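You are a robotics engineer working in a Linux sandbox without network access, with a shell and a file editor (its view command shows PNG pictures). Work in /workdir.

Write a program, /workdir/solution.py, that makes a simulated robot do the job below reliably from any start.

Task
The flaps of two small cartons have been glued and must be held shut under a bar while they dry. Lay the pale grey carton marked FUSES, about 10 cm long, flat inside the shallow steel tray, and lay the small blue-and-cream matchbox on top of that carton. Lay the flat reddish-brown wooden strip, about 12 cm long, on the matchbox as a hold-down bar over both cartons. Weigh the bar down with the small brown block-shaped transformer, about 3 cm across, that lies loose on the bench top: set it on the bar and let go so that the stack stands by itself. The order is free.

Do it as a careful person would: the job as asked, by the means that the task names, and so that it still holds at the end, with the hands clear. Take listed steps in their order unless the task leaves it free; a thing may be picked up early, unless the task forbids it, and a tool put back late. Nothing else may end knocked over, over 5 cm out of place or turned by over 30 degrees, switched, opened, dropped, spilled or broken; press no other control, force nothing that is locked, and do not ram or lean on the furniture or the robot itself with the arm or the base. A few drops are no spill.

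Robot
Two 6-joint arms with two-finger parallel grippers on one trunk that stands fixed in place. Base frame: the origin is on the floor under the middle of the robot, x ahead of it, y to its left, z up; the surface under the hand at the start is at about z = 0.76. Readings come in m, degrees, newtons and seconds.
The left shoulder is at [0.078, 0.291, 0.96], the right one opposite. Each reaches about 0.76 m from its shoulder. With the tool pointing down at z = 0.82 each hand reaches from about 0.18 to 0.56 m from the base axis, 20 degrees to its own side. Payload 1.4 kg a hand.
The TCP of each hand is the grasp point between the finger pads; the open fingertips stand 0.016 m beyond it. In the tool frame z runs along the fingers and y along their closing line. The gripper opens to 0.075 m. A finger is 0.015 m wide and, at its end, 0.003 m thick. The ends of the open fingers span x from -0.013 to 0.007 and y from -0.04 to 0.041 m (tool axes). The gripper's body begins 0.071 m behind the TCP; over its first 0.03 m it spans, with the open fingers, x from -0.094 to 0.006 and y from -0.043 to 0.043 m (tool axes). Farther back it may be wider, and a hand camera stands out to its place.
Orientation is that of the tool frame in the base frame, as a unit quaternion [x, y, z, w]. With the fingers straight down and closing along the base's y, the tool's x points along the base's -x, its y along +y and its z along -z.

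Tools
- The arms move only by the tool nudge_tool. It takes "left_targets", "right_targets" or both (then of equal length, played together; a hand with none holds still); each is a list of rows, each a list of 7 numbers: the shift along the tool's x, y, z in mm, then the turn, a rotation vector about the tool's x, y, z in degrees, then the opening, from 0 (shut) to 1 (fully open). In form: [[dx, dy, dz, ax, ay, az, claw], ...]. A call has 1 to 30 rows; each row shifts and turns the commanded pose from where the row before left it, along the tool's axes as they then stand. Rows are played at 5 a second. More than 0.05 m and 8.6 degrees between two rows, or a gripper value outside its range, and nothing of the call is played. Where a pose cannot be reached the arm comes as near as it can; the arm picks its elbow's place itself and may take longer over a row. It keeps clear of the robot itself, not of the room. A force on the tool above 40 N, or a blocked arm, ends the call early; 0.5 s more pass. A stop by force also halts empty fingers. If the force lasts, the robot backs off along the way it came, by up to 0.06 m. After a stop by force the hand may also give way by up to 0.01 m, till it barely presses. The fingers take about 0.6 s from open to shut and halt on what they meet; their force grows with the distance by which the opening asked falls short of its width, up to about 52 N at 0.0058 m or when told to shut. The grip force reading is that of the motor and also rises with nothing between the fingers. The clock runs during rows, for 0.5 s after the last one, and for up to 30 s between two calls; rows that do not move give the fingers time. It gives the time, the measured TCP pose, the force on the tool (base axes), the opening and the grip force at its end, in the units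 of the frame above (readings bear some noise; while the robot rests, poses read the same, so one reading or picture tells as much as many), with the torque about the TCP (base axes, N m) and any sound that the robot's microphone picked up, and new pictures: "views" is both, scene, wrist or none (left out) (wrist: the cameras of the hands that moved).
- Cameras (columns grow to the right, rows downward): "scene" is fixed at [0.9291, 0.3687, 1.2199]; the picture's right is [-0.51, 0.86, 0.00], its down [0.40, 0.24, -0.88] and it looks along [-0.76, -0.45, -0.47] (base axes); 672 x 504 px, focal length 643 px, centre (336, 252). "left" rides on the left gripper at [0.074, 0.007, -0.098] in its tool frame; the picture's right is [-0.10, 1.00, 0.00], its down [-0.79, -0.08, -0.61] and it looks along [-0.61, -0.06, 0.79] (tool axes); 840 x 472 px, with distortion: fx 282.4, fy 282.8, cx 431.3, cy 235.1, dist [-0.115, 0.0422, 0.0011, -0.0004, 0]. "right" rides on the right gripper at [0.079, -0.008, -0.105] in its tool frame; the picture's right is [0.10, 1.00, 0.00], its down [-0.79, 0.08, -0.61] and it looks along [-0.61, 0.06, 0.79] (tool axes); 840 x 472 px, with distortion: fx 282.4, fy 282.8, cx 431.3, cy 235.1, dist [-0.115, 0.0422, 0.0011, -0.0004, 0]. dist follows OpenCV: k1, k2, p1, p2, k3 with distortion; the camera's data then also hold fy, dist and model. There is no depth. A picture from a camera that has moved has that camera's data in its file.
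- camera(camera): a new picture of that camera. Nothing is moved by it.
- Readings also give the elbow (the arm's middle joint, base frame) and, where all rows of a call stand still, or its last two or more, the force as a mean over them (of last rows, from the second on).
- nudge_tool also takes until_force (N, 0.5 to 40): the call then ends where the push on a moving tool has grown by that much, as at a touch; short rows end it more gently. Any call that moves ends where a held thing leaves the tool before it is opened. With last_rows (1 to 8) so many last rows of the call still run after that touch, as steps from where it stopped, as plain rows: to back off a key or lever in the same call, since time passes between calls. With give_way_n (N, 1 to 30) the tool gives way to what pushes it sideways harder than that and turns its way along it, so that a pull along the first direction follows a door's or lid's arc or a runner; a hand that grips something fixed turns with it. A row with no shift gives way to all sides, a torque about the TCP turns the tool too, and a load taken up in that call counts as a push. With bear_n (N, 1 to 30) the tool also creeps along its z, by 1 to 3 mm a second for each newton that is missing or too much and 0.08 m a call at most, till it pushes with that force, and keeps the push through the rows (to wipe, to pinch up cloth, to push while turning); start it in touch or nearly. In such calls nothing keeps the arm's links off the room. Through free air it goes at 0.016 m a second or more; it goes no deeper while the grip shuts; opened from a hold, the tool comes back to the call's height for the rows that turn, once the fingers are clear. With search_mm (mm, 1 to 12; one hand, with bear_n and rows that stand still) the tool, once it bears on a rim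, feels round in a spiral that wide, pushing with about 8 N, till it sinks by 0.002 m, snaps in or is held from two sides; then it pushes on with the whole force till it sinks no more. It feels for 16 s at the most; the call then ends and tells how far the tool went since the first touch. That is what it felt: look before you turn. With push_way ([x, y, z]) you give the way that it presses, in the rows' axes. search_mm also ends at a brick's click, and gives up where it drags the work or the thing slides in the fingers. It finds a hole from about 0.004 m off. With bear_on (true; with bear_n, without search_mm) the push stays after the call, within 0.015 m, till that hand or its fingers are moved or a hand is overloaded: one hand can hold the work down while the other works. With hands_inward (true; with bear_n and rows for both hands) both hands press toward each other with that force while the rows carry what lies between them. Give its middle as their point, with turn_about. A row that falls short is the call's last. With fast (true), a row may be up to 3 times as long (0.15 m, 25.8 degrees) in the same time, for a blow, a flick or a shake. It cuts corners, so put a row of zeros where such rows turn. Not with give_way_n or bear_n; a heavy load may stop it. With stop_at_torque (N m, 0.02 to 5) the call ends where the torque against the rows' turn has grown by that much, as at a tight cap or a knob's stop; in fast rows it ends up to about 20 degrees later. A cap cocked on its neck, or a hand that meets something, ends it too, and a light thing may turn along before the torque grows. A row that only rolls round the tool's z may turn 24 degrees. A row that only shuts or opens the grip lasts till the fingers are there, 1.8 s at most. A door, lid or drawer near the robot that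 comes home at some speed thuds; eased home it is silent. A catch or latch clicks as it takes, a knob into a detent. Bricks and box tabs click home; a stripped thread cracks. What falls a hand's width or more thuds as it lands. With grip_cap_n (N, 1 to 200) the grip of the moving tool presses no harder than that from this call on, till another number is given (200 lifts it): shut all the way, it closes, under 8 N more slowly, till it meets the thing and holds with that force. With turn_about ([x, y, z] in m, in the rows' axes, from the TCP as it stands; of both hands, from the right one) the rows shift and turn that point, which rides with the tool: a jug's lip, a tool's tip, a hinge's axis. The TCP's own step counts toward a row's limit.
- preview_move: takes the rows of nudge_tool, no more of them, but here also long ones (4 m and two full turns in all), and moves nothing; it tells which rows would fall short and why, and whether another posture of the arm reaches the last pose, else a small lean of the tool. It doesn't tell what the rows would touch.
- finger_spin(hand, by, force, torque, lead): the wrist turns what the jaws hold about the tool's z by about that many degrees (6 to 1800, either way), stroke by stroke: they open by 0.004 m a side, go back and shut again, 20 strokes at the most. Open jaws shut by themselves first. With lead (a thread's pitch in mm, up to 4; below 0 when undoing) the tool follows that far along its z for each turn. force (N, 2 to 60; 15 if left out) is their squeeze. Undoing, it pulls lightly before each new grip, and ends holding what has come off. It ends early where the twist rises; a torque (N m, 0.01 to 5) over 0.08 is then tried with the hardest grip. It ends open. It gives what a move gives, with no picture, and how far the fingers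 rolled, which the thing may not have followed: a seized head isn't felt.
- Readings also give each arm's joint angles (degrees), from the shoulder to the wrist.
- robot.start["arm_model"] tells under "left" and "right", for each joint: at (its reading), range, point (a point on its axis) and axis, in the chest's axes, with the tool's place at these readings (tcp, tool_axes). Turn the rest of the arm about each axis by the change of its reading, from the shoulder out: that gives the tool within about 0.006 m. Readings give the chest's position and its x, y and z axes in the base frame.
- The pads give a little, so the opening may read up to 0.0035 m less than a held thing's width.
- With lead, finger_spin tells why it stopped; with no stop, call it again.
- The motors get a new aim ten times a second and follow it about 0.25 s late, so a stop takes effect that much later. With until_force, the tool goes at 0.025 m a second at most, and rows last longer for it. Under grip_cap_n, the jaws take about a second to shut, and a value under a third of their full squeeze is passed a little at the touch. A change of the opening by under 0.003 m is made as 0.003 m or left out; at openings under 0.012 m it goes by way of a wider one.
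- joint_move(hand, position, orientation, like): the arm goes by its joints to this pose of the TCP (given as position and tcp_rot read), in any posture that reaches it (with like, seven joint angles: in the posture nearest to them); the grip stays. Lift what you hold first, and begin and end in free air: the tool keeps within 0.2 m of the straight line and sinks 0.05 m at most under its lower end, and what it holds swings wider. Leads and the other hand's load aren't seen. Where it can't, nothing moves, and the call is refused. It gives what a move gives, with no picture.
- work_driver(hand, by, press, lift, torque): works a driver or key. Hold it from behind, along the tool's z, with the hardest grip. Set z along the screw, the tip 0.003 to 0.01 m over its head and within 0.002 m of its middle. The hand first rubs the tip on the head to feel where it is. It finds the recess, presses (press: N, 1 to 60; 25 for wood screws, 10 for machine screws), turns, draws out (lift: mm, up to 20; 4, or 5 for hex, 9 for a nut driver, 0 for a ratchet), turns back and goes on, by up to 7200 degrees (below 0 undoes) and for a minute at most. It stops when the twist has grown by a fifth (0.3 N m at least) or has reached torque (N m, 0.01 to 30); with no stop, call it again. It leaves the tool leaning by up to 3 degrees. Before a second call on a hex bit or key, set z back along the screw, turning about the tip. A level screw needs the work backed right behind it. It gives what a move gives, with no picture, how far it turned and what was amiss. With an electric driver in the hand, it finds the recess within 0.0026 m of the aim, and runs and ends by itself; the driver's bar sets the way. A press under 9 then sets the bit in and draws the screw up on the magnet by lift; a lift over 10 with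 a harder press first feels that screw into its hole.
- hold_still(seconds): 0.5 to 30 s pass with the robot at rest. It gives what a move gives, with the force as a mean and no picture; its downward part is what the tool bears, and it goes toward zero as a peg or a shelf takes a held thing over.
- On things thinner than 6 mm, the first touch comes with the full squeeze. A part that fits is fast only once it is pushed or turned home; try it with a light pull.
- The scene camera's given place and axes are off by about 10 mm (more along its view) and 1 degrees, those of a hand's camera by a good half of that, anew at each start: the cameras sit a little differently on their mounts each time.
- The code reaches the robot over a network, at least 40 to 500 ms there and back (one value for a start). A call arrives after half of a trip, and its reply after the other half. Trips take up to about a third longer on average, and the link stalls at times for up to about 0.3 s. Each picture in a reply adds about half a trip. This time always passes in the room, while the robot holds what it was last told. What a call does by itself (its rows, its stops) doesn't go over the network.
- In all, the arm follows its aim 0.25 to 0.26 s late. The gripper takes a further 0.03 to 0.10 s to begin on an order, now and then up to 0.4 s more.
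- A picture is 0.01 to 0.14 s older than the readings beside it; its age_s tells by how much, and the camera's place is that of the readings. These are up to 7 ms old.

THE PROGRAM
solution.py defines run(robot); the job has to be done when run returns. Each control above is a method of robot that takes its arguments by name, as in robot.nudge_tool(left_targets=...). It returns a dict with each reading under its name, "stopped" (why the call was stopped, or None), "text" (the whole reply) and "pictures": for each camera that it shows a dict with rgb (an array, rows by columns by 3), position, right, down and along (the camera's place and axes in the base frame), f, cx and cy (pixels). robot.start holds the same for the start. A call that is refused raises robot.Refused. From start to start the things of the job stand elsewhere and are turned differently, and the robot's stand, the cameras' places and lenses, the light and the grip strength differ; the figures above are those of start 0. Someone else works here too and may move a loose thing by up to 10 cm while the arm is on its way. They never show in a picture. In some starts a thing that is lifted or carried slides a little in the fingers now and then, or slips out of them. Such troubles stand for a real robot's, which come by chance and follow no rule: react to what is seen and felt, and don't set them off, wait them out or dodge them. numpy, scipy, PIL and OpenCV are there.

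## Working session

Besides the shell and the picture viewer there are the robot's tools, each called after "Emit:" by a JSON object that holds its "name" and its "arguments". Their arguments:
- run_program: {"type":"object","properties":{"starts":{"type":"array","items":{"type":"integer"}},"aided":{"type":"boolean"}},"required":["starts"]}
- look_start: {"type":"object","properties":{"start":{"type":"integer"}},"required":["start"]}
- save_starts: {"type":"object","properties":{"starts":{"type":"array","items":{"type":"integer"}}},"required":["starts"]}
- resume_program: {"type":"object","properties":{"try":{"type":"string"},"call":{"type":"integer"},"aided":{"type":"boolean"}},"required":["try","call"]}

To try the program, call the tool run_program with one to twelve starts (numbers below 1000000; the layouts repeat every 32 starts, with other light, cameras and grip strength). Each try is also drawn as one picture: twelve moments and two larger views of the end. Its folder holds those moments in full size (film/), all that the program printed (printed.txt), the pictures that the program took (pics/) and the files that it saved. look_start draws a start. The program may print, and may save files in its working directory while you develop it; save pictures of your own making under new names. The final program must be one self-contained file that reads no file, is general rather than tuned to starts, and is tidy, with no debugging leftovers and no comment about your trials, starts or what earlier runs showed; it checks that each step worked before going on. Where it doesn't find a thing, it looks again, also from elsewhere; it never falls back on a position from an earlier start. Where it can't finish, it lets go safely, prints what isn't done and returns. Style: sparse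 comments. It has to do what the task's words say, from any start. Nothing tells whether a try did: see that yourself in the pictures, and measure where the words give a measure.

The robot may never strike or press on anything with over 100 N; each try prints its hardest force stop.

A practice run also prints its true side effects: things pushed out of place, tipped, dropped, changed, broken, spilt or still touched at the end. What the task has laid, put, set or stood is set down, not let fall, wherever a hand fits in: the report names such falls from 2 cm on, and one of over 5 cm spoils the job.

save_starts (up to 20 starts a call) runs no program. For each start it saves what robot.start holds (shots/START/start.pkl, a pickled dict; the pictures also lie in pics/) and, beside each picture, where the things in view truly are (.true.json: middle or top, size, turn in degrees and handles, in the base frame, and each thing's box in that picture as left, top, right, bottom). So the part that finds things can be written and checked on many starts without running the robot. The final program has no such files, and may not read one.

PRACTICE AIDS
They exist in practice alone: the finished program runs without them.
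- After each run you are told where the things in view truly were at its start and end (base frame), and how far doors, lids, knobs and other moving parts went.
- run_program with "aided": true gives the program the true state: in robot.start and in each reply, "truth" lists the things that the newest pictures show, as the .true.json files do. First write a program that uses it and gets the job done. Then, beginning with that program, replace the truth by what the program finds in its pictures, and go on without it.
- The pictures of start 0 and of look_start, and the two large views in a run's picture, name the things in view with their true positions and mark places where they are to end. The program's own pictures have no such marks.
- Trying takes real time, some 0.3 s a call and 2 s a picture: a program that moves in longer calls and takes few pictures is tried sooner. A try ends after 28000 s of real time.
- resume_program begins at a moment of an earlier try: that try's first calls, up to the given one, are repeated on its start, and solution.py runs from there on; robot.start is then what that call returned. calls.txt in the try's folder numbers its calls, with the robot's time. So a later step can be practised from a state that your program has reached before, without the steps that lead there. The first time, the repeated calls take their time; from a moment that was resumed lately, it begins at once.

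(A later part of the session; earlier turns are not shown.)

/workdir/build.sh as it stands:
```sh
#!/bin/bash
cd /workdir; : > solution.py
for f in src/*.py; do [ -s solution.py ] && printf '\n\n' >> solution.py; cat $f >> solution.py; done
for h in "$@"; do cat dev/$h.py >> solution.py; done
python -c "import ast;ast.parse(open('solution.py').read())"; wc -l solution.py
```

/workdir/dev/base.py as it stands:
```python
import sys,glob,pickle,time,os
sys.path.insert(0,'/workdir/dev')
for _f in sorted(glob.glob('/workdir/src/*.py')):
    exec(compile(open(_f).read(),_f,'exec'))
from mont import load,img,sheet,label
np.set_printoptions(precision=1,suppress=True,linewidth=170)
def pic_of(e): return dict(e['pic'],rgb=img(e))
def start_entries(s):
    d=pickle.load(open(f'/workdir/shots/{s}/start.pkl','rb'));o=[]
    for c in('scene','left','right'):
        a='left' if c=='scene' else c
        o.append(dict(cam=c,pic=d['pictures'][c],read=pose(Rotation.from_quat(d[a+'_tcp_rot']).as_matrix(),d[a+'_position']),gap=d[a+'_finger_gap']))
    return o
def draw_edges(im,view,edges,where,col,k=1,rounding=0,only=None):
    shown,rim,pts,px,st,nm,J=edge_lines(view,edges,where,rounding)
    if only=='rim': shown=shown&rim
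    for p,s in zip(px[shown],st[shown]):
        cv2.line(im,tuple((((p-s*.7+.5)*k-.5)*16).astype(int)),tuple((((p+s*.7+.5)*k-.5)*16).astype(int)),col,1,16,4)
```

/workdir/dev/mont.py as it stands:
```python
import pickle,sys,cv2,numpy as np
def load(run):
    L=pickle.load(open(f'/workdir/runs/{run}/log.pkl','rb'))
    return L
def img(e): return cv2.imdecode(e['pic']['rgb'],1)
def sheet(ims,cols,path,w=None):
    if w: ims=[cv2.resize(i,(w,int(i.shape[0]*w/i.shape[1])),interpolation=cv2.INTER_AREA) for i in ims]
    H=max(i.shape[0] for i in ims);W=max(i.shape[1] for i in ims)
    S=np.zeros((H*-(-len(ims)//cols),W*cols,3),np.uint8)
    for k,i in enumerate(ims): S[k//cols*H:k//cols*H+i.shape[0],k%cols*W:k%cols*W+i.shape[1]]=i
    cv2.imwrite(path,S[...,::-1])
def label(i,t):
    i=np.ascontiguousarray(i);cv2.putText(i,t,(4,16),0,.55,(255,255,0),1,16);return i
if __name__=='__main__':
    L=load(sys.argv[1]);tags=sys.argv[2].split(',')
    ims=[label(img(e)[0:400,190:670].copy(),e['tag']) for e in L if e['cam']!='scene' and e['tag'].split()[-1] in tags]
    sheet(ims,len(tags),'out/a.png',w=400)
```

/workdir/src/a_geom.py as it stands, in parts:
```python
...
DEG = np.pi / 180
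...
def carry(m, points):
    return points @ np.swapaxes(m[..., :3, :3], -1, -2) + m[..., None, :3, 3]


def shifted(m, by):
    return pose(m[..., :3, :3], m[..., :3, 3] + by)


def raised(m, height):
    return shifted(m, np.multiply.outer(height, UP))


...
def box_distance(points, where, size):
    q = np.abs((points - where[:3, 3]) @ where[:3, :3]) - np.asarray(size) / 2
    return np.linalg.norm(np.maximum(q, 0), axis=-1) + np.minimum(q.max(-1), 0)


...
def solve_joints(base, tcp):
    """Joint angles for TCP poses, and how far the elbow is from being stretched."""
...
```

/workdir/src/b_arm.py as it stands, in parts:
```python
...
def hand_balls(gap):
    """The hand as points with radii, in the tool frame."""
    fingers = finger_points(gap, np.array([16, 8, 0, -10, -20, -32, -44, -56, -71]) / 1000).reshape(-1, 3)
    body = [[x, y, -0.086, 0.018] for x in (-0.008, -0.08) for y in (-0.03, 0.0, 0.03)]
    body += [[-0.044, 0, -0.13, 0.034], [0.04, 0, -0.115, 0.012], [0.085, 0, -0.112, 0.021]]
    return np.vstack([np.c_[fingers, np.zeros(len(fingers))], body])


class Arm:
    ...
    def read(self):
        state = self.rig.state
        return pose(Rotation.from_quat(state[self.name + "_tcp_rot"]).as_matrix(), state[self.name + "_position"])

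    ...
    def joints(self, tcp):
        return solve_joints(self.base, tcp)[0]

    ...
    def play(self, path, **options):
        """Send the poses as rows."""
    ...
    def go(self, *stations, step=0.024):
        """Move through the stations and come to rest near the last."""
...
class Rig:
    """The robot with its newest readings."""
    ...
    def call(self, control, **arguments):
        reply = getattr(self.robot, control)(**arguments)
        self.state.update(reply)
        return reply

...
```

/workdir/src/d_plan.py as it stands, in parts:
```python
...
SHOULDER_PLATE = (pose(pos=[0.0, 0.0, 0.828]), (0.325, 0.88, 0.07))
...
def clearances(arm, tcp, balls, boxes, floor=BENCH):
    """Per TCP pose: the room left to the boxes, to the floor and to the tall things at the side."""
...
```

Emit:
{"name": "run_program", "arguments": {"starts": [1,2,3,4], "aided": true}}

```text
start 1: the program ran to its end; ended at 282 s after 200 calls; force stops 0; side effects: none; picture: runs/010_start1/film.png
truly, at the start (base frame, m): fuse box middle [0.417, -0.192, 0.775], turned 145.0 degrees; parts tray middle [0.572, -0.053, 0.77], turned -29.0 degrees; matchbox middle [0.313, -0.069, 0.767], turned -166.0 degrees; wooden offcut middle [0.397, -0.005, 0.766], turned 47.0 degrees; small transformer middle [0.629, 0.064, 0.769], turned 45.0 degrees; AA battery middle [0.557, -0.221, 0.767], turned 130.0 degrees; AA battery middle [0.577, -0.2, 0.767], turned 138.0 degrees; dusting brush middle [0.606, -0.37, 0.766], turned 115.0 degrees; black test button middle [0.672, -0.244, 0.78], slid to -0.0 (shut 0.0, open 0.001); sprung battery contact middle [0.684, -0.178, 0.785], slid to -0.0 (shut 0.0, open 0.004); battery checker middle [0.679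, -0.212, 0.775], turned -143.0 degrees; anode lead middle [0.529, -0.557, 0.897]; opened television middle [0.494, -0.647, 0.926], turned 78.0 degrees; yoke harness middle [0.517, -0.612, 0.867]
truly, at the end (base frame, m): fuse box middle [0.574, -0.055, 0.779], turned 61.0 degrees; parts tray middle [0.572, -0.053, 0.77], turned -29.0 degrees; matchbox middle [0.578, -0.058, 0.801], turned -121.0 degrees; wooden offcut middle [0.58, -0.058, 0.814], turned -30.0 degrees; small transformer middle [0.581, -0.057, 0.829], turned 61.0 degrees
truly, parts that move: black test button slides from 0 (shut) to 1 (open) mm: -0 at the start, -0 to -0 on the way, -0 at the end; sprung battery contact slides from 0 (shut) to 4 (open) mm: -0 at the start, -0 to -0 on the way, -0 at the end; tester switch turns from -10 (shut) to 10 (open) degrees: -10 at the start, -10 to -10 on the way, -10 at the end
Trying again: the hand did not come down where it should
Done: the carton, matchbox, strip and transformer stand stacked in the tray.

start 2: the program ran to its end; ended at 238 s after 161 calls; force stops 0; side effects: none; picture: runs/010_start2/film.png
truly, at the start (base frame, m): fuse box middle [0.287, -0.076, 0.775], turned 49.0 degrees; parts tray middle [0.425, 0.064, 0.77], turned 26.0 degrees; matchbox middle [0.361, -0.036, 0.767], turned -147.0 degrees; wooden offcut middle [0.534, 0.187, 0.766], turned -42.0 degrees; small transformer middle [0.594, 0.099, 0.769], turned 45.0 degrees; AA battery middle [0.521, -0.186, 0.767], turned 130.0 degrees; AA battery middle [0.542, -0.164, 0.767], turned 138.0 degrees; sprung battery contact middle [0.649, -0.143, 0.785], slid to -0.0 (shut 0.0, open 0.004); black test button middle [0.636, -0.209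, 0.78], slid to -0.0 (shut 0.0, open 0.001); battery checker middle [0.643, -0.177, 0.775], turned -143.0 degrees; dusting brush middle [0.57, -0.335, 0.766], turned 115.0 degrees
truly, at the end (base frame, m): fuse box middle [0.424, 0.068, 0.779], turned 117.0 degrees; parts tray middle [0.424, 0.066, 0.77], turned 26.0 degrees; matchbox middle [0.424, 0.069, 0.801], turned -63.0 degrees; wooden offcut middle [0.424, 0.07, 0.814], turned 26.0 degrees; small transformer middle [0.421, 0.07, 0.829], turned 117.0 degrees
truly, parts that move: sprung battery contact slides from 0 (shut) to 4 (open) mm: -0 at the start, -0 to -0 on the way, -0 at the end; black test button slides from 0 (shut) to 1 (open) mm: -0 at the start, -0 to -0 on the way, -0 at the end
Done: the carton, matchbox, strip and transformer stand stacked in the tray.

start 3: the program ran to its end; ended at 274 s after 195 calls; force stops 0; side effects: none; picture: runs/010_start3/film.png
truly, at the start (base frame, m): fuse box middle [0.275, -0.211, 0.775], turned -102.0 degrees; parts tray middle [0.444, -0.017, 0.77], turned 99.0 degrees; matchbox middle [0.317, 0.031, 0.767], turned -143.0 degrees; wooden offcut middle [0.451, 0.164, 0.766], turned -44.0 degrees; small transformer middle [0.559, 0.134, 0.769], turned 45.0 degrees; AA battery middle [0.486, -0.15, 0.767], turned 130.0 degrees; AA battery middle [0.507, -0.129, 0.767], turned 138.0 degrees; dusting brush middle [0.535, -0.3, 0.766], turned 115.0 degrees; battery checker middle [0.608, -0.142, 0.775], turned -143.0 degrees; anode lead middle [0.458, -0.486, 0.897]; opened television middle [0.423, -0.576, 0.926], turned 78.0 degrees; yoke harness middle [0.446, -0.541, 0.867]; solder reel middle [0.679, -0.296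, 0.773], turned 5.0 degrees
truly, at the end (base frame, m): fuse box middle [0.442, -0.017, 0.779], turned 9.0 degrees; parts tray middle [0.444, -0.017, 0.77], turned 99.0 degrees; matchbox middle [0.442, -0.017, 0.801], turned -171.0 degrees; wooden offcut middle [0.44, -0.016, 0.814], turned -81.0 degrees; small transformer middle [0.442, -0.016, 0.829], turned 9.0 degrees
truly, parts that move: sprung battery contact slides from 0 (shut) to 4 (open) mm: -0 at the start, -0 to -0 on the way, -0 at the end; black test button slides from 0 (shut) to 1 (open) mm: -0 at the start, -0 to -0 on the way, -0 at the end; tester switch turns from -10 (shut) to 10 (open) degrees: -10 at the start, -10 to -10 on the way, -10 at the end
Trying again: the left arm stopped: stopped in row 5 (left hand): the held thing left the tool; the commanded pose is now the measured one
Done: the carton, matchbox, strip and transformer stand stacked in the tray.

start 4: the program ran to its end; ended at 529 s after 269 calls; force stops 0; side effects: none; picture: runs/010_start4/film.png
truly, at the start (base frame, m): fuse box middle [0.283, -0.149, 0.775], turned 157.0 degrees; parts tray middle [0.522, -0.017, 0.77], turned 16.0 degrees; matchbox middle [0.249, -0.042, 0.767], turned 55.0 degrees; wooden offcut middle [0.399, 0.056, 0.766], turned -109.0 degrees; small transformer middle [0.594, 0.099, 0.769], turned 45.0 degrees; AA battery middle [0.521, -0.186, 0.767], turned 130.0 degrees; AA battery middle [0.542, -0.164, 0.767], turned 138.0 degrees; dusting brush middle [0.57, -0.335, 0.766], turned 115.0 degrees; battery checker middle [0.643, -0.177, 0.775], turned -143.0 degrees
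truly, at the end (base frame, m): fuse box middle [0.524, -0.016, 0.779], turned -74.0 degrees; parts tray middle [0.521, -0.015, 0.77], turned 17.0 degrees; matchbox middle [0.522, -0.016, 0.801], turned -73.0 degrees; wooden offcut middle [0.526, -0.018, 0.814], turned -162.0 degrees; small transformer middle [0.525, -0.018, 0.829], turned 78.0 degrees
truly, parts that move: black test button slides from 0 (shut) to 1 (open) mm: -0 at the start, -0 to -0 on the way, -0 at the end; sprung battery contact slides from 0 (shut) to 4 (open) mm: -0 at the start, -0 to -0 on the way, -0 at the end; tester switch turns from -10 (shut) to 10 (open) degrees: -10 at the start, -10 to -10 on the way, -10 at the end
Trying again: the hand did not come down where it should
Trying again: the hand did not come down where it should
Trying again: the right arm stopped: out of reach
Trying again: the hand could not be lined up
Trying again: the hand could not be lined up
Done: the carton, matchbox, strip and transformer stand stacked in the tray.
```

```bash
cd /workdir; cat > dev/brief.sh <<'E'
#!/bin/bash
for d in "$@"; do echo "== $d"; grep -v '^   \.' $d/o.txt | tr -d '\n' | sed 's/\([0-9]*s #[0-9]* \(take\|recover\|search\|end\|give\)\)/\n\1/g; s/   */ | /g'; echo; done
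E
chmod +x dev/brief.sh; dev/brief.sh runs/010_*
```

```text
== runs/010_start1

0s #0 search tray @
06s #4 take carton @2 | plan right lean -40 w 0.06 gap 0.075 cost 5.
120s #8 take carton @4 | plan right lean -35 w 0.06 gap 0.075 cost 4.2 | low [0 1 1]42s #24 put carton @12 | low [0 -1 0] rel [0 -1 9] true [1 0 9] | placed True rel [0 -1 9] true [0 -1 9] twist -
075s #50 take matchbox @24 | plan left lean -40 w 0.036 gap 0.058 cost 4.1 | low [1 0 0]110s #73 put matchbox @34 | low [2 -1 1] rel [2 -1 23] true [1 -1 22] | placed True rel [2 -1 22] true [2 -2 22] twist -
1140s #95 take strip @44 | plan left lean -40 w 0.03 gap 0.052 cost 4.1 | low [-1 0 1]164s #112 put strip @52 | low [4 -1 1] rel [4 -1 14] true [1 0 13] | placed True rel [4 0 13] true [1 1 13] twist -
1196s #134 take transformer @62 | plan left lean -40 w 0.026 gap 0.048 cost 4.0 | low [1 2 -1]224s #154 put transformer @72 | UPSET 246s #171 the hand did not come down where it should
246s #171 recover | @80249s #174 put transformer @82 | low [6 -2 0] rel [5 -2 15] true [2 -1 15] | placed True rel [1 1 15] true [1 1 15] twist 
2282s #200 end
== runs/010_start2

0s #0 search tray @
07s #4 take carton @2 | plan left lean 0 w 0.06 gap 0.075 cost 1.1 | low [0 1 -1]34s #21 put carton @10 | low [-1 2 1] rel [-1 2 10] true [0 2 9] | placed True rel [-1 3 9] true [0 2 9] twist 
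068s #44 take matchbox @20 | plan left lean -0 w 0.05 gap 0.072 cost 0.8 | low [1 -1 3]94s #62 put matchbox @28 | low [0 0 -1] rel [0 0 21] true [0 1 22] | placed True rel [0 1 22] true [0 1 22] twist 
0121s #82 take strip @36 | plan left lean -10 w 0.03 gap 0.052 cost 0.9 | low [-2 1 0]142s #97 put strip @44 | low [0 1 0] rel [0 1 13] true [0 1 13] | placed True rel [0 1 13] true [0 1 13] twist -
0173s #119 take transformer @54 | plan left lean -30 w 0.026 gap 0.048 cost 2.5 | low [1 0 1]199s #137 put transformer @62 | low [-2 -1 -2] rel [-1 0 13] true [-3 -1 16] | placed True rel [-4 -1 15] true [-3 0 15] twist 
1238s #161 end
== runs/010_start3

0s #0 search tray @
07s #4 take carton @2 | plan right lean 0 w 0.06 gap 0.075 cost 1.
120s #8 take carton @4 | plan right lean 0 w 0.06 gap 0.075 cost 1.1 | low [0 0 0]44s #28 put carton @14 | low [-1 0 1] rel [-1 0 10] true [-2 0 9] | placed True rel [-2 0 9] true [-2 0 9] twist 
072s #47 take matchbox @22 | plan right lean -5 w 0.036 gap 0.058 cost 0.7 | low [-1 1 0]101s #70 put matchbox @34 | low [-1 0 0] rel [-1 0 22] true [-1 0 22] | placed True rel [-1 1 22] true [-1 0 22] twist -
0124s #88 take strip @42 | plan left lean -10 w 0.03 gap 0.052 cost 0.8 | low [1 0 0]156s #109 put strip @52 | low [-1 1 0] rel [-1 1 13] true [-2 1 13] | placed True rel [-1 1 13] true [-2 1 13] twist -
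1178s #126 take transformer @60 | plan left lean -15 w 0.026 gap 0.048 cost 1.3 | low [3 0 0]205s #146 put transformer @70 | !! 210s #147 stopped in row 5 (left hand): the held thing left the tool; the commanded pose is now the measured one [] | UPSET 210s #147 the left arm stopped: stopped in row 5 (left hand): the held thing left the tool; the commanded pose is now the measured one
210s #147 recover | @70 | UPSET 210s #147 the transformer slipped out | seek transformer True [528 99 769] up [0. 0. 1.] on None best 2.00 1.99 1.99 1.98 true [528 95 769] 
0212s #151 take transformer @72 | plan left lean -15 w 0.026 gap 0.048 cost 1.6 | low [1 0 0]239s #169 put transformer @80 | low [1 -1 -2] rel [1 -1 13] true [1 0 15] | placed True rel [1 -1 15] true [2 0 15] twist -
1274s #195 end
== runs/010_start4

0s #0 search tray @
07s #4 take carton @2 | plan right lean -20 w 0.06 gap 0.075 cost 1.
922s #8 take carton @4 | plan right lean -20 w 0.06 gap 0.075 cost 2.0 | UPSET 47s #21 the hand did not come down where it should
47s #21 recover | @
1253s #24 take carton @14 | plan left lean -50 w 0.06 gap 0.075 cost 8.1 | low [1 0 0]97s #44 put carton @24 | low [1 -1 0] rel [1 -1 9] true [2 -1 9] | placed True rel [1 1 9] true [2 -1 9] twist -
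0149s #71 take matchbox @36 | plan right lean -25 w 0.036 gap 0.058 cost 2.5 | low [2 2 -1]208s #99 put matchbox @50 | low [0 1 0] rel [0 1 22] true [0 1 22] | placed True rel [-2 0 22] true [-2 0 22] twist -
1248s #119 take strip @58 | plan right lean -20 w 0.03 gap 0.052 cost 1.5 | low [0 -1 -1]304s #146 put strip @72 | UPSET 335s #164 the hand did not come down where it should
335s #164 recover | @84 | !! 340s #165 None ["right hand out of reach, approached as far as the arm can: row 3 (row 3: the arm can't take that pose from this posture; short by 0.009 m and 0.0 degrees)"] | UPSET 340s #165 the right arm stopped: out of reach
340s #165 recover | @84342s #168 put strip @86 | UPSET 367s #183 the hand could not be lined up
367s #183 recover | @96371s #186 put strip @98 | UPSET 397s #201 the hand could not be lined up
397s #201 recover | @108402s #204 put strip @110 | low [2 2 6] rel [2 2 19] true [2 2 19] | placed True rel [4 4 13] true [5 4 13] twist -
0440s #226 take transformer @122 | plan left lean -30 w 0.026 gap 0.048 cost 2.5 | low [-3 1 0]476s #242 put transformer @130 | low [-2 1 -1] rel [-1 0 14] true [-1 1 15] | placed True rel [0 1 15] true [-1 0 15] twist -
32529s #269 end
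```

```bash
cd /workdir; cat > dev/brief.sh <<'E'
#!/bin/bash
for d in "$@"; do echo -n "== $d"; grep -v '^   \.\|^0s #0' $d/o.txt | sed 's/^\([0-9]*s #[0-9]* \(take\|recover\|search\|end\|give\)\)/@@\1/; s/^ */ |/; s/\(!! .*#[0-9]*\).*held thing left.*/\1 LEFT/; s/UPSET.*held thing left.*//' | tr -d '\n' | sed 's/ |@@/\n/g; s/[0-9]*s #/#/g'; echo; done
E
sed -n '/^224s/,/^249s/p' runs/010_start1/o.txt | cut -c1-140 | grep -v '^   \. [0-9]* s'; echo; sed -n '/^22s/,/^53s/p;/^304s/,/^371s/p' runs/010_start4/o.txt | cut -c1-140| grep -v '^   \. [0-9]* s'
```

```text
224s #154 put transformer @72
   . 72 l  trans+ 1.91/1.77 v0.8 tray+ 1.66/1.64 v0.5 carto+ 1.93/1.86 v0.6 strip+ 2.11/2.11 v0.9
   .  holds [2 0 10] lean -41.2 gap 0.0253
   . 74 l  trans+ 1.41/1.58 v0.8 tray+ 1.74/1.74 v0.6 carto+ 2.00/2.01 v0.7 strip+ 1.79/1.86 v0.8
   .  holds [4 0 9] lean -40.9 gap 0.0253
   . 76 l  trans+ 1.60/1.68 v0.8 tray+ 1.91/1.74 v0.5 carto+ 1.89/1.89 v0.7 strip+ 1.99/1.99 v0.8
   .  holds [4 0 9] lean -41.1 gap 0.0253
   .lined [1 1 -1] [0.4 0.5 0.2] E [ 1.2 -1.2 -1.1  0.6 -0.7 -1.5] rel [1 1 25] true [2 0 25]
   .down 246s #169 False [4 -2 1]
   . 78 l  trans+ 1.72/2.26 v0.5 tray+ 1.53/1.43 v0.6 carto+ 1.96/1.95 v0.6 strip+ 1.55/1.71 v0.8
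   .  holds [3 0 17] lean -47.8 gap 0.0253
   UPSET 246s #171 the hand did not come down where it should
246s #171 recover  @80
   . 80 l  trans+ 2.17/1.95 v0.8 tray+ 1.59/1.60 v0.4 carto+ 1.65/1.73 v0.6 strip+ 2.02/2.03 v0.9
249s #174 put transformer @82

22s #8 take carton @4
   plan right lean -20 w 0.06 gap 0.075 cost 2.0
   . 4 r  carto+ 2.28/2.28 v1.0 tray+ 1.16/1.60 v0.4 match+ 1.83/1.84 v0.9 strip+ 2.03/2.18 v1.0
   . 6 r  carto+ 0.19/0.54/2.07 v1.0 tray+ 1.27/1.16/1.10 v0.3 match? 1.06/0.86/1.01 v0.4 strip+ 2.14/2.14 v1.0
   . 8 r  carto+ 2.16/2.16 v1.0 tray+ 1.41/1.38/1.26 v0.3 match+ 1.84/1.93 v0.8 strip+ 2.07/2.11 v0.8
   .lined [0 2 2] [-0.3 -0.4 -0.1] E [-2.5  4.9 -4.7  2.7 -3.8 -6. ]
   .down 47s #19 False [-1 2 26]
   . 10 r  carto+ 2.16/2.17 v1.0 tray? 1.22/1.38/1.18 v0.3 match+ 1.99/1.99 v0.8 strip+ 2.10/2.12 v0.8
   UPSET 47s #21 the hand did not come down where it should
47s #21 recover  @12
   . 12 r  carto+ 2.19/2.19 v0.8 tray+ 1.69/1.82 v0.7 strip+ 2.19/2.19 v0.8 match+ 2.04/2.05 v1.0
53s #24 take carton @14
304s #146 put strip @72
   . 72 r  strip+ 2.24/2.24 v0.8 tray? 1.22/1.30/1.45 v0.5 carto+ 1.82/2.07 v0.6 trans+ 1.58/1.59 v0.9
   .  holds [13 -1 19] lean -22.0 gap 0.0294
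   . 74 r  strip+ 1.94/2.24 v0.8 tray? 0.73/0.72/1.32 v0.4 carto? 0.77/0.60/1.18 v0.4 trans- 0.32/0.35/0.77 v1.0
   .  holds [19 -2 32] lean -25.9 gap 0.0294
   . 76 r  strip+ 1.18/2.28 v0.9 tray? 1.24/1.18/1.18 v0.4 carto+ 1.91/1.92 v0.7 trans+ 1.56/1.65 v1.0
   .  holds [-1 0 13] lean -19.3 gap 0.0294
   . 78 r  strip+ 2.20/2.20 v0.8 tray+ 1.65/1.64 v0.7 carto+ 1.86/1.85 v0.7 trans+ 1.49/1.53 v1.0
   .  holds [0 -1 13] lean -19.4 gap 0.0294
   . 80 r  strip+ 2.19/2.21 v0.8 tray+ 1.54/1.43 v0.7 carto+ 1.93/1.90 v0.7 trans+ 1.46/1.50 v1.0
   .  holds [0 0 12] lean -19.0 gap 0.0294
   .lined [-1 0 23] [-0.5 -1.1  0.2] E [ 6.3 -1.5 -2.5 -0.9 -3.6 -6.5] rel [0 0 47] true [-1 0 46]
   .down 335s #162 False [0 1 36]
   . 82 r  strip+ 2.13/2.18 v0.8 tray+ 1.60/1.50 v0.7 carto+ 2.01/2.01 v0.6 trans+ 1.63/1.60 v1.0
   .  holds [0 0 12] lean -19.2 gap 0.0294
   UPSET 335s #164 the hand did not come down where it should
335s #164 recover  @84
   !! 340s #165 None ["right hand out of reach, approached as far as the arm can: row 3 (row 3: the arm can't take that pose from this postu
   UPSET 340s #165 the right arm stopped: out of reach
340s #165 recover  @84
   . 84 r  strip+ 2.17/2.20 v0.8 tray+ 1.63/1.63 v0.6 carto+ 2.11/2.11 v0.7 trans+ 1.61/1.64 v1.0
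342s #168 put strip @86
   . 86 r  strip+ 2.24/2.27 v0.8 tray+ 1.81/1.83 v0.5 carto+ 2.20/2.21 v0.6 match? 1.19/1.54/1.56 v0.3 trans+ 1.51/1.54 v0.9
   .  holds [0 0 12] lean -19.0 gap 0.0294
   . 88 r  strip+ 2.14/2.17 v0.8 tray+ 1.33/1.42/1.40 v0.7 carto+ 1.85/1.85 v0.7 trans+ 1.64/1.59 v1.0
   .  holds [0 0 13] lean -19.1 gap 0.0294
   . 90 r  strip+ 2.17/2.20 v0.8 tray+ 1.52/1.48 v0.5 carto+ 2.07/2.04 v0.6 trans+ 1.53/1.54 v1.0
   .  holds [0 0 12] lean -19.2 gap 0.0294
   . 92 r  strip+ 2.26/2.26 v0.8 tray+ 1.28/1.23/1.23 v0.4 carto+ 2.00/1.84 v0.6 trans+ 1.61/1.65 v1.0
   .  holds [8 -1 18] lean -21.6 gap 0.0294
   . 94 r  strip+ 1.98/2.23 v0.8 tray+ 1.82/1.77 v0.5 carto+ 2.25/2.24 v0.5 trans+ 1.57/1.58 v1.0
   .  holds [0 -1 13] lean -19.5 gap 0.0294
   UPSET 367s #183 the hand could not be lined up
367s #183 recover  @96
   . 96 r  strip+ 2.23/2.24 v0.8 tray? 1.07/1.03/1.40 v0.4 carto+ 2.37/2.37 v0.3 match+ 1.81/2.06 v0.6 trans+ 1.64/1.85 v0.6
371s #186 put strip @98
```

```bash
cd /workdir; cat > dev/mov.py <<'E'
from base import *
M=pickle.load(open(f'/workdir/runs/{sys.argv[1]}/mov.pkl','rb'));a,b=map(int,sys.argv[2].split('-'))
for m in M:
    if a<=m['n']<=b:
        base=np.array([.06,.3 if m['arm']=='left' else -.3,.96]);q=solve_joints(base,m['read'])[0];qt=solve_joints(base,m['told'])[0]
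        print(m['n'],m['arm'][0],m['read'][:3,3]*1e3,'lag',(m['read']-m['told'])[:3,3]*1e3,'q',(q/DEG).round().astype(int),'dq',(q-qt)/DEG,'F',np.round(m['force']).astype(int))
E
cd dev; python mov.py 010_start1 155-172; echo; python mov.py 010_start4 9-22;echo; python mov.py 010_start4 147-184
```

```text
155 l [573.  -59.4 872.5] lag [ -5.    1.4 -10.6] q [-36  64  37  40   3  -2] dq [-0.1  0.4  0.8  0.5 -0.3  0.2] F [-4  2 -3]
158 l [576.3 -55.2 846.1] lag [-1.9 -2.9  6.8] q [-35  64  44  33   4  -2] dq [-0.2 -0.8  0.1  0.3 -0.3 -0.3] F [-3  1  0]
161 l [582.2 -54.6 848.9] lag [-0.8 -1.8  6.7] q [-35  65  41  34   4  -1] dq [-0.  -0.3 -0.8  1.  -0.5 -0. ] F [ 0 -1  2]
164 l [582.  -54.9 841.1] lag [-0.7 -1.5  6.6] q [-35  65  43  32   4  -1] dq [-0.  -0.4 -0.6  0.9 -0.5  0. ] F [ 1 -1  1]
165 l [582.8 -55.8 838.5] lag [ 0.3 -1.9  7. ] q [-35  65  43  32   4  -1] dq [ 0.  -0.4 -0.6  0.6 -0.6  0.1] F [-1  1  1]
166 l [583.3 -56.3 838.6] lag [ 1.3 -2.5  8.6] q [-35  65  43  31   3  -1] dq [ 0.1 -0.4 -0.8  0.5 -0.6 -0. ] F [ 4 -2  2]
167 l [584.2 -57.3 838.6] lag [ 2.7 -3.7 10.1] q [-35  65  44  30   4  -1] dq [ 0.  -0.4 -0.9  0.1 -0.6  0. ] F [ 5 -4  3]
168 l [584.6 -57.5 838.5] lag [ 3.6 -4.4 11.5] q [-35  65  44  30   4  -1] dq [ 0.  -0.2 -1.6  0.4 -0.6  0.1] F [ 5 -5  3]
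169 l [585.2 -57.5 838.5] lag [ 4.7 -4.9 13. ] q [-35  64  46  28   4  -1] dq [ 0.  -0.7 -0.6 -0.6 -0.6  0. ] F [ 6 -4  2]
172 l [583.7 -57.  862.1] lag [-1.5  0.5 -6.4] q [-35  65  39  36   4  -1] dq [-0.   1.3 -1.7  1.5  0.  -0.1] F [-1  1  0]

9 r [ 276.  -165.8  851.2] lag [ 1.  -2.5 -0.3] q [ 30   1 134  33  10 -29] dq [-0.5  0.2 -0.2  0.3 -0.2 -0.1] F [4 2 0]
12 r [ 277.1 -165.3  809.5] lag [ 2.  -1.4  2.6] q [ 29   8 137  24  12 -31] dq [ 0.  -0.6 -0.2  0.4 -0.7 -0.4] F [ 0 -1  1]
15 r [ 222.8 -171.7  813.5] lag [ 3.  -0.5  3.5] q [ 34  -4 149  22  11 -23] dq [-0.1 -0.7 -0.5  0.8 -0.6 -0.4] F [0 0 2]
18 r [ 222.6 -171.8  813.4] lag [ 2.6  0.4 11.4] q [ 34  -4 149  22  11 -23] dq [ 0.2 -2.3 -1.4  3.3 -0.6 -0.2] F [ 1 -2  2]
19 r [ 222.5 -171.8  813.3] lag [ 2.2  1.4 19.3] q [ 34  -4 149  22  11 -23] dq [ 0.5 -4.1 -2.2  5.9 -0.7  0. ] F [ 1 -1  2]
22 r [ 219.7 -170.8  903. ] lag [-2.8  1.  13. ] q [ 35 -16 135  48  11 -23] dq [ 0.8 -1.  -2.4  3.7 -0.4  0.7] F [ 1  0 -2]

147 r [513.1 -28.7 885.3] lag [-3.2  2.7 13.3] q [30 66 25 75 -1 18] dq [  0.4   4.1 -11.1   8.1  -0.   -0.1] F [5 2 2]
150 r [529.9 -20.9 872.5] lag [ 4.5  0.7 27.4] q [31 73 14 76 -5 19] dq [ -0.1   4.5 -15.1   9.   -0.2  -0.5] F [-2 -2  2]
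153 r [522.3 -21.4 872.7] lag [-2.  -1.9  5.6] q [31 59 41 61 -4 18] dq [ 0.1  2.1 -5.5  5.1 -0.5 -0.5] F [ 5  2 -2]
156 r [520.2 -23.4 853.9] lag [-2.  -0.   9.2] q [30 66 31 67 -1 19] dq [ 0.3  2.  -6.2  5.1 -0.5 -0.4] F [-4 -2 -2]
159 r [524.9 -24.4 859.2] lag [-1.1  0.1 12.4] q [30 67 28 69 -2 19] dq [ 0.2  2.3 -7.5  5.8 -0.3 -0.4] F [-9 -4 -2]
162 r [525.1 -24.  860.2] lag [-1.1  0.6 21.4] q [30 66 30 67 -2 19] dq [ 0.2  1.3 -7.5  6.4 -0.3 -0.1] F [-6 -3 -1]
166 r [518.4 -26.8 897.6] lag [2.6 1.8 6.3] q [30 66 22 75 -2 19] dq [ 0.   0.1 -1.6  0.4  0.1 -0.1] F [-1  0 -2]
169 r [529.  -20.4 892.4] lag [ 4.1  3.1 21. ] q [30 67 21 73 -2 19] dq [ 0.1 -1.  -2.6  1.1 -0.1  0.3] F [-1 -1  0]
172 r [531.5 -18.8 850.4] lag [4.9 1.  8.8] q [30 71 21 70 -1 19] dq [-0.1  0.3 -2.5  0.8 -0.2 -0.1] F [ 5  3 -2]
175 r [534.8 -17.4 852.6] lag [ 6.2  2.7 15.1] q [30 73 17 72 -2 19] dq [ 0.   1.8 -6.9  3.2 -0.3 -0. ] F [-2  0 -1]
178 r [536.2 -17.4 859.7] lag [ 6.2  2.3 11.9] q [30 72 18 72 -2 19] dq [-0.   2.1 -6.8  2.9 -0.2 -0. ] F [-4 -2 -1]
181 r [537.7 -18.1 867.5] lag [ 6.1  1.  12.2] q [30 66 28 66 -3 19] dq [-0.2 -0.5 -1.6  0.2 -0.2  0.1] F [-6 -3 -2]
184 r [538.8 -18.3 908.4] lag [ 3.6  1.3 11.9] q [30 63 26 68 -3 19] dq [-0.1 -2.2  2.  -1.8 -0.   0. ] F [-8 -6 -4]
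```

```bash
cd /workdir; cat > dev/probe1.py <<'E'

def run(robot):
    rig=Rig(robot);a=rig.arms[1];np.set_printoptions(precision=1,suppress=True,linewidth=200)
    def show(t):
        print(t,a.read[:3,3]*1e3,'lag',(a.read-a.told)[:3,3]*1e3,np.array(rig.state['right_joint angles']),'mine',a.joints(a.read)/DEG,'told',a.joints(a.told)/DEG,rig.state['right_wrist_force'])
    show('start');a.claw=0
    for k in range(5):
        a.play([raised(a.told,-.004),raised(a.told,-.004)]);show(k)
    print(rig.state['text'][:400])
    m=robot.start.get('arm_model');print(m and m['right'])
E
./build.sh probe1
```

```text
1480 solution.py
```

Emit:
{"name": "resume_program", "arguments": {"try": "010_start4", "call": 159}}

```text
start 4: the program ran to its end; ended at 337 s after 5 calls; force stops 0; side effects: wood strip is still touched; picture: runs/011_start4/film.png
truly, at the start (base frame, m): fuse box middle [0.283, -0.149, 0.775], turned 157.0 degrees; parts tray middle [0.522, -0.017, 0.77], turned 16.0 degrees; matchbox middle [0.249, -0.042, 0.767], turned 55.0 degrees; wooden offcut middle [0.399, 0.056, 0.766], turned -109.0 degrees; small transformer middle [0.594, 0.099, 0.769], turned 45.0 degrees; AA battery middle [0.521, -0.186, 0.767], turned 130.0 degrees; AA battery middle [0.542, -0.164, 0.767], turned 138.0 degrees; dusting brush middle [0.57, -0.335, 0.766], turned 115.0 degrees; battery checker middle [0.643, -0.177, 0.775], turned -143.0 degrees
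truly, at the end (base frame, m): fuse box middle [0.524, -0.016, 0.779], turned -74.0 degrees; parts tray middle [0.521, -0.015, 0.77], turned 17.0 degrees; matchbox middle [0.522, -0.016, 0.801], turned -74.0 degrees; wooden offcut middle [0.526, -0.013, 0.84], turned -164.0 degrees; small transformer middle [0.594, 0.099, 0.769], turned 45.0 degrees; AA battery middle [0.542, -0.164, 0.767], turned 138.0 degrees; AA battery middle [0.521, -0.186, 0.767], turned 130.0 degrees; sprung battery contact middle [0.649, -0.143, 0.785], slid to -0.0 (shut 0.0, open 0.004); battery checker middle [0.643, -0.177, 0.775], turned -143.0 degrees; black test button middle [0.636, -0.209, 0.78], slid to -0.0 (shut 0.0, open 0.001); dusting brush middle [0.57, -0.335, 0.766], turned 115.0 degrees; tester switch middle [0.811, -0.197, 0.795], turned to -10.0 degrees (shut -10.0, open 10.0); AV line tester middle [0.827, -0.163, 0.777], turned 49.0 degrees; brass wool tip cleaner middle [0.781, -0.265, 0.773], turned 45.0 degrees; solder reel middle [0.714, -0.331, 0.773], turned 5.0 degrees; iron rest middle [0.887, -0.06, 0.782], turned 133.0 degrees
truly, parts that move: sprung battery contact slides from 0 (shut) to 4 (open) mm: -0 at the start, -0 to -0 on the way, -0 at the end; black test button slides from 0 (shut) to 1 (open) mm: -0 at the start, -0 to -0 on the way, -0 at the end; tester switch turns from -10 (shut) to 10 (open) degrees: -10 at the start, -10 to -10 on the way, -10 at the end
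start [525.  -24.3 859.2] lag [0. 0. 0.] [29.6 67.   0.  28.  68.6 91.7 19.3] mine [29.6 67.  27.9 68.7 -1.7 19.2] told [29.6 67.  27.9 68.7 -1.7 19.2] [-7.8, -4.3, -2.4]
0 [525.8 -24.  860.1] lag [0.8 0.3 4.9] [29.6 66.2  0.  29.4 67.5 91.6 19.3] mine [29.6 65.9 29.9 67.2 -1.7 19.4] told [29.6 66.6 29.7 67.3 -1.7 19.2] [2.3, 2.3, -0.9]
1 [524.8 -24.1 856.5] lag [-0.2  0.2  5.3] [29.7 66.1  0.  30.5 66.8 91.7 19.4] mine [29.7 65.8 31.  66.5 -1.7 19.4] told [29.6 66.2 31.3 66.  -1.7 19.2] [-6.3, -3.3, -0.3]
2 [525.5 -23.6 854.1] lag [0.5 0.7 6.9] [29.7 65.6  0.  31.9 65.6 91.7 19.4] mine [29.7 65.7 31.8 65.7 -1.6 19.4] told [29.6 65.9 32.8 64.8 -1.7 19.2] [-4.6, -2.6, -1.0]
3 [526.2 -23.1 853.8] lag [ 1.2  1.2 10.6] [29.7 65.3  0.  32.7 64.8 91.7 19.4] mine [29.7 65.2 32.8 64.8 -1.7 19.3] told [29.6 65.7 34.1 63.7 -1.7 19.2] [-2.2, -0.8, 0.5]
4 [526.2 -23.2 850.9] lag [ 1.2  1.1 11.7] [29.7 64.8  0.  34.3 63.6 91.7 19.4] mine [29.6 64.6 34.7 63.4 -1.6 19.4] told [29.6 65.6 35.3 62.7 -1.7 19.2] [-3.0, -0.5, 1.0]
time_s: 337.2
left_position: [0.3727, 0.2157, 1.3136]
left_tcp_rot: [0.103, 0.76, -0.084, 0.636]
left_wrist_force: [0.9, -0.5, -0.2]
left_ft_torque: [-0.06, 0.03, -0.02]
left_finger_gap: 0.0746
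left_finger_force: 0.1
left_joint angles: [15.0, -19.8, 0.0, 74.4, 45.6, 89.8, -0.2]
left_elbow: [-0.007, 0.318, 1.2081]
right_position: [0.5262, -0.0232, 0.8509]
right_tcp_rot: [-0.086, 0.985, 0.05, 0.143]
{'at': [31.48, 16.76, 0.0, 81.01, 83.13, 90.13, 31.36], 'range': [[-148.0, 173.0], [-88.0, 118.0], [0.0, 0.0], [2.0, 175.0], [-88.0, 88.0], [2.0, 178.0], [-118.0, 118.0]], 'point': [[0.06, -0.3, -0.0409], [0.077, -0.2895, 0.0], [0.077, -0.2895, 0.0], [0.142, -0.2498, 0.2528], [0.3559, -0.1188, 0.2791], [0.3886, -0.0988, 0.2045], [0.3545, -0.1198, 0.1698]], 'axis': [[0.0, 0.0, 1.0], [-0.5222, 0.8528, 0.0], [0.0, 0.0, 0.0], [-0.5222, 0.8528, 0.0], [-0.5222, 0.8528, 0.0], [-0.8527, -0.5222, 0.0158], [-0.0123, -0.0101, -0.9999]], 'slides': [False, False, False, False, False, False, False], 'tcp': [0.3089, -0.1212, 0.0394], 'tool_axes': [[-0.9999, -0.0021, 0.0123], [-0.0022, 0.9999, -0.0101], [-0.0123, -0.0101, -0.9999]]}
```

```bash
cd /workdir; cat > dev/probe1.py <<'E'

def run(robot):
    rig=Rig(robot);a=rig.arms[1];np.set_printoptions(precision=1,suppress=True,linewidth=200)
    def show(t):
        print(t,rig.state['time_s'],a.read[:3,3]*1e3,'lag',(a.read-a.told)[:3,3]*1e3,(a.joints(a.read)-a.joints(a.told))/DEG,rig.state['stopped'],[l for l in rig.state['text'].split('\n') if not l.startswith(('left_','right_','chest','time_s'))])
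    a.claw=1
    for k in range(3):
        a.play([raised(a.told,-.004),raised(a.told,-.008)]);show(k)
    a.go(raised(a.told,.08));show('up');a.go(raised(a.told,.03));show('up')
    for k in range(3):
        t=a.told if k<2 else shifted(a.told,[.1,0,0])
        try:
            rig.call('joint_move',hand='right',position=[*map(float,t[:3,3])],orientation=[*map(float,Rotation.from_matrix(t[:3,:3]).as_quat())],like=rig.state['right_joint angles']);a.told=t;show('jm')
        except robot.Refused as e: print(e)
        a.go(raised(a.told,.02));show('up');a.go(raised(a.told,-.02));show('down')
    print([k for k in rig.state])
E
./build.sh probe1
```

```text
1486 solution.py
```

Emit:
{"name": "resume_program", "arguments": {"try": "010_start4", "call": 15}}

```text
start 4: the program crashed; ended at 42 s after 1 calls; force stops 0; side effects: none; picture: runs/012_start4/film.png
truly, at the start (base frame, m): fuse box middle [0.283, -0.149, 0.775], turned 157.0 degrees; parts tray middle [0.522, -0.017, 0.77], turned 16.0 degrees; matchbox middle [0.249, -0.042, 0.767], turned 55.0 degrees; wooden offcut middle [0.399, 0.056, 0.766], turned -109.0 degrees; small transformer middle [0.594, 0.099, 0.769], turned 45.0 degrees; AA battery middle [0.521, -0.186, 0.767], turned 130.0 degrees; AA battery middle [0.542, -0.164, 0.767], turned 138.0 degrees; dusting brush middle [0.57, -0.335, 0.766], turned 115.0 degrees; battery checker middle [0.643, -0.177, 0.775], turned -143.0 degrees
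truly, at the end (base frame, m): fuse box middle [0.226, -0.157, 0.775], turned 154.0 degrees; parts tray middle [0.522, -0.017, 0.77], turned 16.0 degrees; matchbox middle [0.249, -0.042, 0.767], turned 55.0 degrees; wooden offcut middle [0.399, 0.056, 0.766], turned -109.0 degrees; small transformer middle [0.594, 0.099, 0.769], turned 45.0 degrees; AA battery middle [0.521, -0.186, 0.767], turned 130.0 degrees; AA battery middle [0.542, -0.164, 0.767], turned 138.0 degrees; dusting brush middle [0.57, -0.335, 0.766], turned 115.0 degrees; black test button middle [0.636, -0.209, 0.78], slid to -0.0 (shut 0.0, open 0.001); battery checker middle [0.643, -0.177, 0.775], turned -143.0 degrees; sprung battery contact middle [0.649, -0.143, 0.785], slid to -0.0 (shut 0.0, open 0.004)
truly, parts that move: black test button slides from 0 (shut) to 1 (open) mm: -0 at the start, -0 to -0 on the way, -0 at the end; sprung battery contact slides from 0 (shut) to 4 (open) mm: -0 at the start, -0 to -0 on the way, -0 at the end
Traceback (most recent call last):
  File "solution.py", line 1478, in run
    a.play([raised(a.told,-.004),raised(a.told,-.008)]);show(k)
    ~~~~~~^^^^^^^^^^^^^^^^^^^^^^^^^^^^^^^^^^^^^^^^^^^^^
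  File "solution.py", line 261, in play
    raise Upset(f"the {self.name} arm stopped: {trouble}")
<run_path>.Upset: the right arm stopped: out of reach
```

```bash
cd /workdir; python - <<'E'
s=open('dev/probe1.py').read()
s=s.replace("        a.play([raised(a.told,-.004),raised(a.told,-.008)]);show(k)","""        try: a.play([raised(a.told,-.002*i) for i in range(1,5 if k else 1)]+[raised(a.told,-.008)])
        except Upset: pass
        show(k)""")
open('dev/probe1.py','w').write(s)
E
./build.sh probe1
```

```text
1488 solution.py
```

Emit:
{"name": "resume_program", "arguments": {"try": "010_start4", "call": 15}}

```text
start 4: the program ran to its end; ended at 62 s after 14 calls; force stops 0; side effects: none; picture: runs/013_start4/film.png
truly, at the start (base frame, m): fuse box middle [0.283, -0.149, 0.775], turned 157.0 degrees; parts tray middle [0.522, -0.017, 0.77], turned 16.0 degrees; matchbox middle [0.249, -0.042, 0.767], turned 55.0 degrees; wooden offcut middle [0.399, 0.056, 0.766], turned -109.0 degrees; small transformer middle [0.594, 0.099, 0.769], turned 45.0 degrees; AA battery middle [0.521, -0.186, 0.767], turned 130.0 degrees; AA battery middle [0.542, -0.164, 0.767], turned 138.0 degrees; dusting brush middle [0.57, -0.335, 0.766], turned 115.0 degrees; battery checker middle [0.643, -0.177, 0.775], turned -143.0 degrees
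truly, at the end (base frame, m): fuse box middle [0.226, -0.157, 0.775], turned 154.0 degrees; parts tray middle [0.522, -0.017, 0.77], turned 16.0 degrees; matchbox middle [0.249, -0.042, 0.767], turned 55.0 degrees; wooden offcut middle [0.399, 0.056, 0.766], turned -109.0 degrees; small transformer middle [0.594, 0.099, 0.769], turned 45.0 degrees; AA battery middle [0.521, -0.186, 0.767], turned 130.0 degrees; AA battery middle [0.542, -0.164, 0.767], turned 138.0 degrees; dusting brush middle [0.57, -0.335, 0.766], turned 115.0 degrees; black test button middle [0.636, -0.209, 0.78], slid to -0.0 (shut 0.0, open 0.001); sprung battery contact middle [0.649, -0.143, 0.785], slid to -0.0 (shut 0.0, open 0.004); battery checker middle [0.643, -0.177, 0.775], turned -143.0 degrees; anode lead middle [0.493, -0.522, 0.897]; opened television middle [0.458, -0.611, 0.926], turned 78.0 degrees; solder reel middle [0.714, -0.331, 0.773], turned 5.0 degrees; yoke harness middle [0.482, -0.577, 0.867]
truly, parts that move: black test button slides from 0 (shut) to 1 (open) mm: -0 at the start, -0 to -0 on the way, -0 at the end; sprung battery contact slides from 0 (shut) to 4 (open) mm: -0 at the start, -0 to -0 on the way, -0 at the end
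he arm can: row 1 (row 1: the arm would meet the robot's body; short by 0.008 m and 0.0 degrees)", "right joints allow a turn about the tool's z of: [110.0, 0.0]"]
1 43.3 [ 222.5 -171.8  813.3] lag [-0.1 -0.1  7.9] [-0.1 -1.7 -0.9  2.6  0.1 -0.2] None ["right joints allow a turn about the tool's z of: [110.0, 0.0]"]
2 45.4 [ 222.4 -171.8  813.3] lag [-0.2 -0.1 15.9] [-0.1 -3.5 -1.7  5.2  0.1 -0.2] None ["right joints allow a turn about the tool's z of: [110.0, 0.0]"]
up 47.4 [ 220.4 -172.3  886.7] lag [-2.2 -0.6  9.3] [ 0.1 -0.8 -1.7  3.1  0.1  0.1] None ["right joints allow a turn about the tool's z of: [150.0, -100.0]"]
up 49.0 [ 220.1 -172.3  916.9] lag [-2.5 -0.6  9.5] [ 0.1 -0.4 -1.9  3.   0.1  0. ] None ["right joints allow a turn about the tool's z of: [150.0, -100.0]"]
jm 50.3 [ 222.7 -171.2  910.1] lag [0.1 0.5 2.7] [ 0.  -0.3 -0.4  0.4  0.1  0.1] None []
up 51.8 [ 220.9 -172.1  925.2] lag [-1.7 -0.4 -2.2] [0.1 0.3 0.3 0.  0.  0.1] None ["right joints allow a turn about the tool's z of: [150.0, -100.0]"]
down 53.2 [ 222.5 -170.2  911.6] lag [-0.1  1.5  4.2] [ 0.2 -0.3 -0.7  0.8  0.2  0.1] None ["right joints allow a turn about the tool's z of: [150.0, -100.0]"]
jm 54.4 [ 223.  -171.3  910.2] lag [0.4 0.4 2.8] [-0.1 -0.2 -0.5  0.6  0.1  0.1] None []
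up 55.8 [ 221.  -172.3  923.7] lag [-1.6 -0.6 -3.7] [-0.   0.5  0.5 -0.3  0.2 -0. ] None ["right joints allow a turn about the tool's z of: [160.0, -100.0]"]
down 57.2 [ 223.5 -170.6  909.8] lag [0.9 1.1 2.4] [ 0.  -0.2 -0.4  0.2  0.1  0.1] None ["right joints allow a turn about the tool's z of: [160.0, -100.0]"]
jm 58.6 [ 318.5 -174.3  907.6] lag [-4.1 -2.6  0.2] [-0.  -0.6  0.6  0.4 -0.3  0.2] None []
up 60.0 [ 320.8 -173.5  922.9] lag [-1.8 -1.8 -4.5] [-0.   0.5  0.4 -0.1 -0.3  0.1] None ["right joints allow a turn about the tool's z of: [160.0, -80.0]"]
down 61.5 [ 324.1 -171.8  912.1] lag [ 1.5 -0.1  4.7] [ 0.  -0.5 -0.6  0.6 -0.3  0.1] None ["right joints allow a turn about the tool's z of: [160.0, -80.0]"]
['stopped', 'text', 'time_s', 'left_position', 'left_tcp_rot', 'left_wrist_force', 'left_ft_torque', 'left_finger_gap', 'left_finger_force', 'left_joint angles', 'left_elbow', 'right_position', 'right_tcp_rot', 'right_wrist_force', 'right_ft_torque', 'right_finger_gap', 'right_finger_force', 'right_joint angles', 'right_elbow', "right joints allow a turn about the tool's z of", 'chest position', 'chest axes', 'pictures', 'arm_model', 'right hand out of reach, approached as far as the arm can']
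```

```bash
cd /workdir/dev; cat > t_room.py <<'E'
from base import *
M=pickle.load(open('/workdir/runs/010_start4/mov.pkl','rb'));m=[x for x in M if x['n']==19][0]
class A: base=np.array([.06,-.3,.96]);joints=staticmethod(lambda t:solve_joints(A.base,t)[0])
b=hand_balls(.075);p=carry(m['read'],b[:,:3]);d=box_distance(p,*SHOULDER_PLATE)-b[:,3]
for i in np.argsort(d)[:4]: print(b[i]*1e3,p[i]*1e3,d[i]*1e3)
print(clearances(A,m['read'][None],b,[]))
E
python t_room.py; cat t_park_main.py | head -12; cat t_plan.py
```

```text
[  6.6  58.5 -44.    0. ] [ 165.7 -159.9  858.4] 3.1541650979060867
[  7.1  62.3 -56.    0. ] [ 161.3 -161.8  870. ] 7.02586372212402
[  5.9  54.4 -32.    0. ] [ 170.4 -158.1  846.8] 7.940145023467321
[  5.9  49.3 -20.    0. ] [ 175.7 -157.2  834.9] 13.18884892576791
(array([0.]), array([0.]), array([0.1]))
def run(robot):
    rig=Rig(robot);L,R=rig.arms
    old=rig.call
    def call(c,**k):
        r=old(c,**k);print(c,len(k.get('right_targets',[])),r['stopped'],r["text"][-700:],list(r));return r
    rig.call=call
    R.told=raised(R.read,0.0)
    print(R.joints(R.read)/DEG, R.joints(R.within_reach(raised(R.read,.94-R.read[2,3])))/DEG)
    R.park()
    print(rig.state['right_joint angles'])
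import sys,time;sys.path.insert(0,'/workdir');sys.path.insert(0,'/workdir/dev')
from solution import *
from kin import truth
import pickle
TN={'fuse box':'carton','parts tray':'tray','matchbox':'matchbox','wooden offcut':'strip','small transformer':'transformer'}
class Rb: pass
for s in range(20):
    rb=Rb();rb.start=pickle.load(open(f'/workdir/shots/{s}/start.pkl','rb'));rig=Rig(rb);W={}
    for t in truth(s).values():
        if t['name'] in TN:
            n=TN[t['name']];W[n]=pose(turn(2,(t['yaw']+(0 if n in('tray','strip') else 90))*DEG),t['centre'])
    o=f'{s:2d}';t0=time.time()
    for name in STACK[1:]:
        bx=[b for n in W if n!=name for b in solids(n,W[n])];sp=seat(name,W[STACK[STACK.index(name)-1]])
        pl=best_transfer(grasps(rig.arms,name,W[name],bx),name,sp,bx,twists(name))
        if pl is None: o+=f' | {name[:4]} NONE';W[name]=sp;continue
        o+=f" | {name[:4]} {pl['arm'].name[0]} l{pl['lean']/DEG:3.0f} w{pl['width']*1e3:.0f} g{pl['gap']*1e3:.0f} tw{wrap(heading(pl['goal'])-heading(sp),np.pi)/DEG:3.0f} c{pl['cost']:.1f}/{pl['total']:4.1f}"
        W[name]=pl['goal']
    print(o,f'{time.time()-t0:.1f}s')
```

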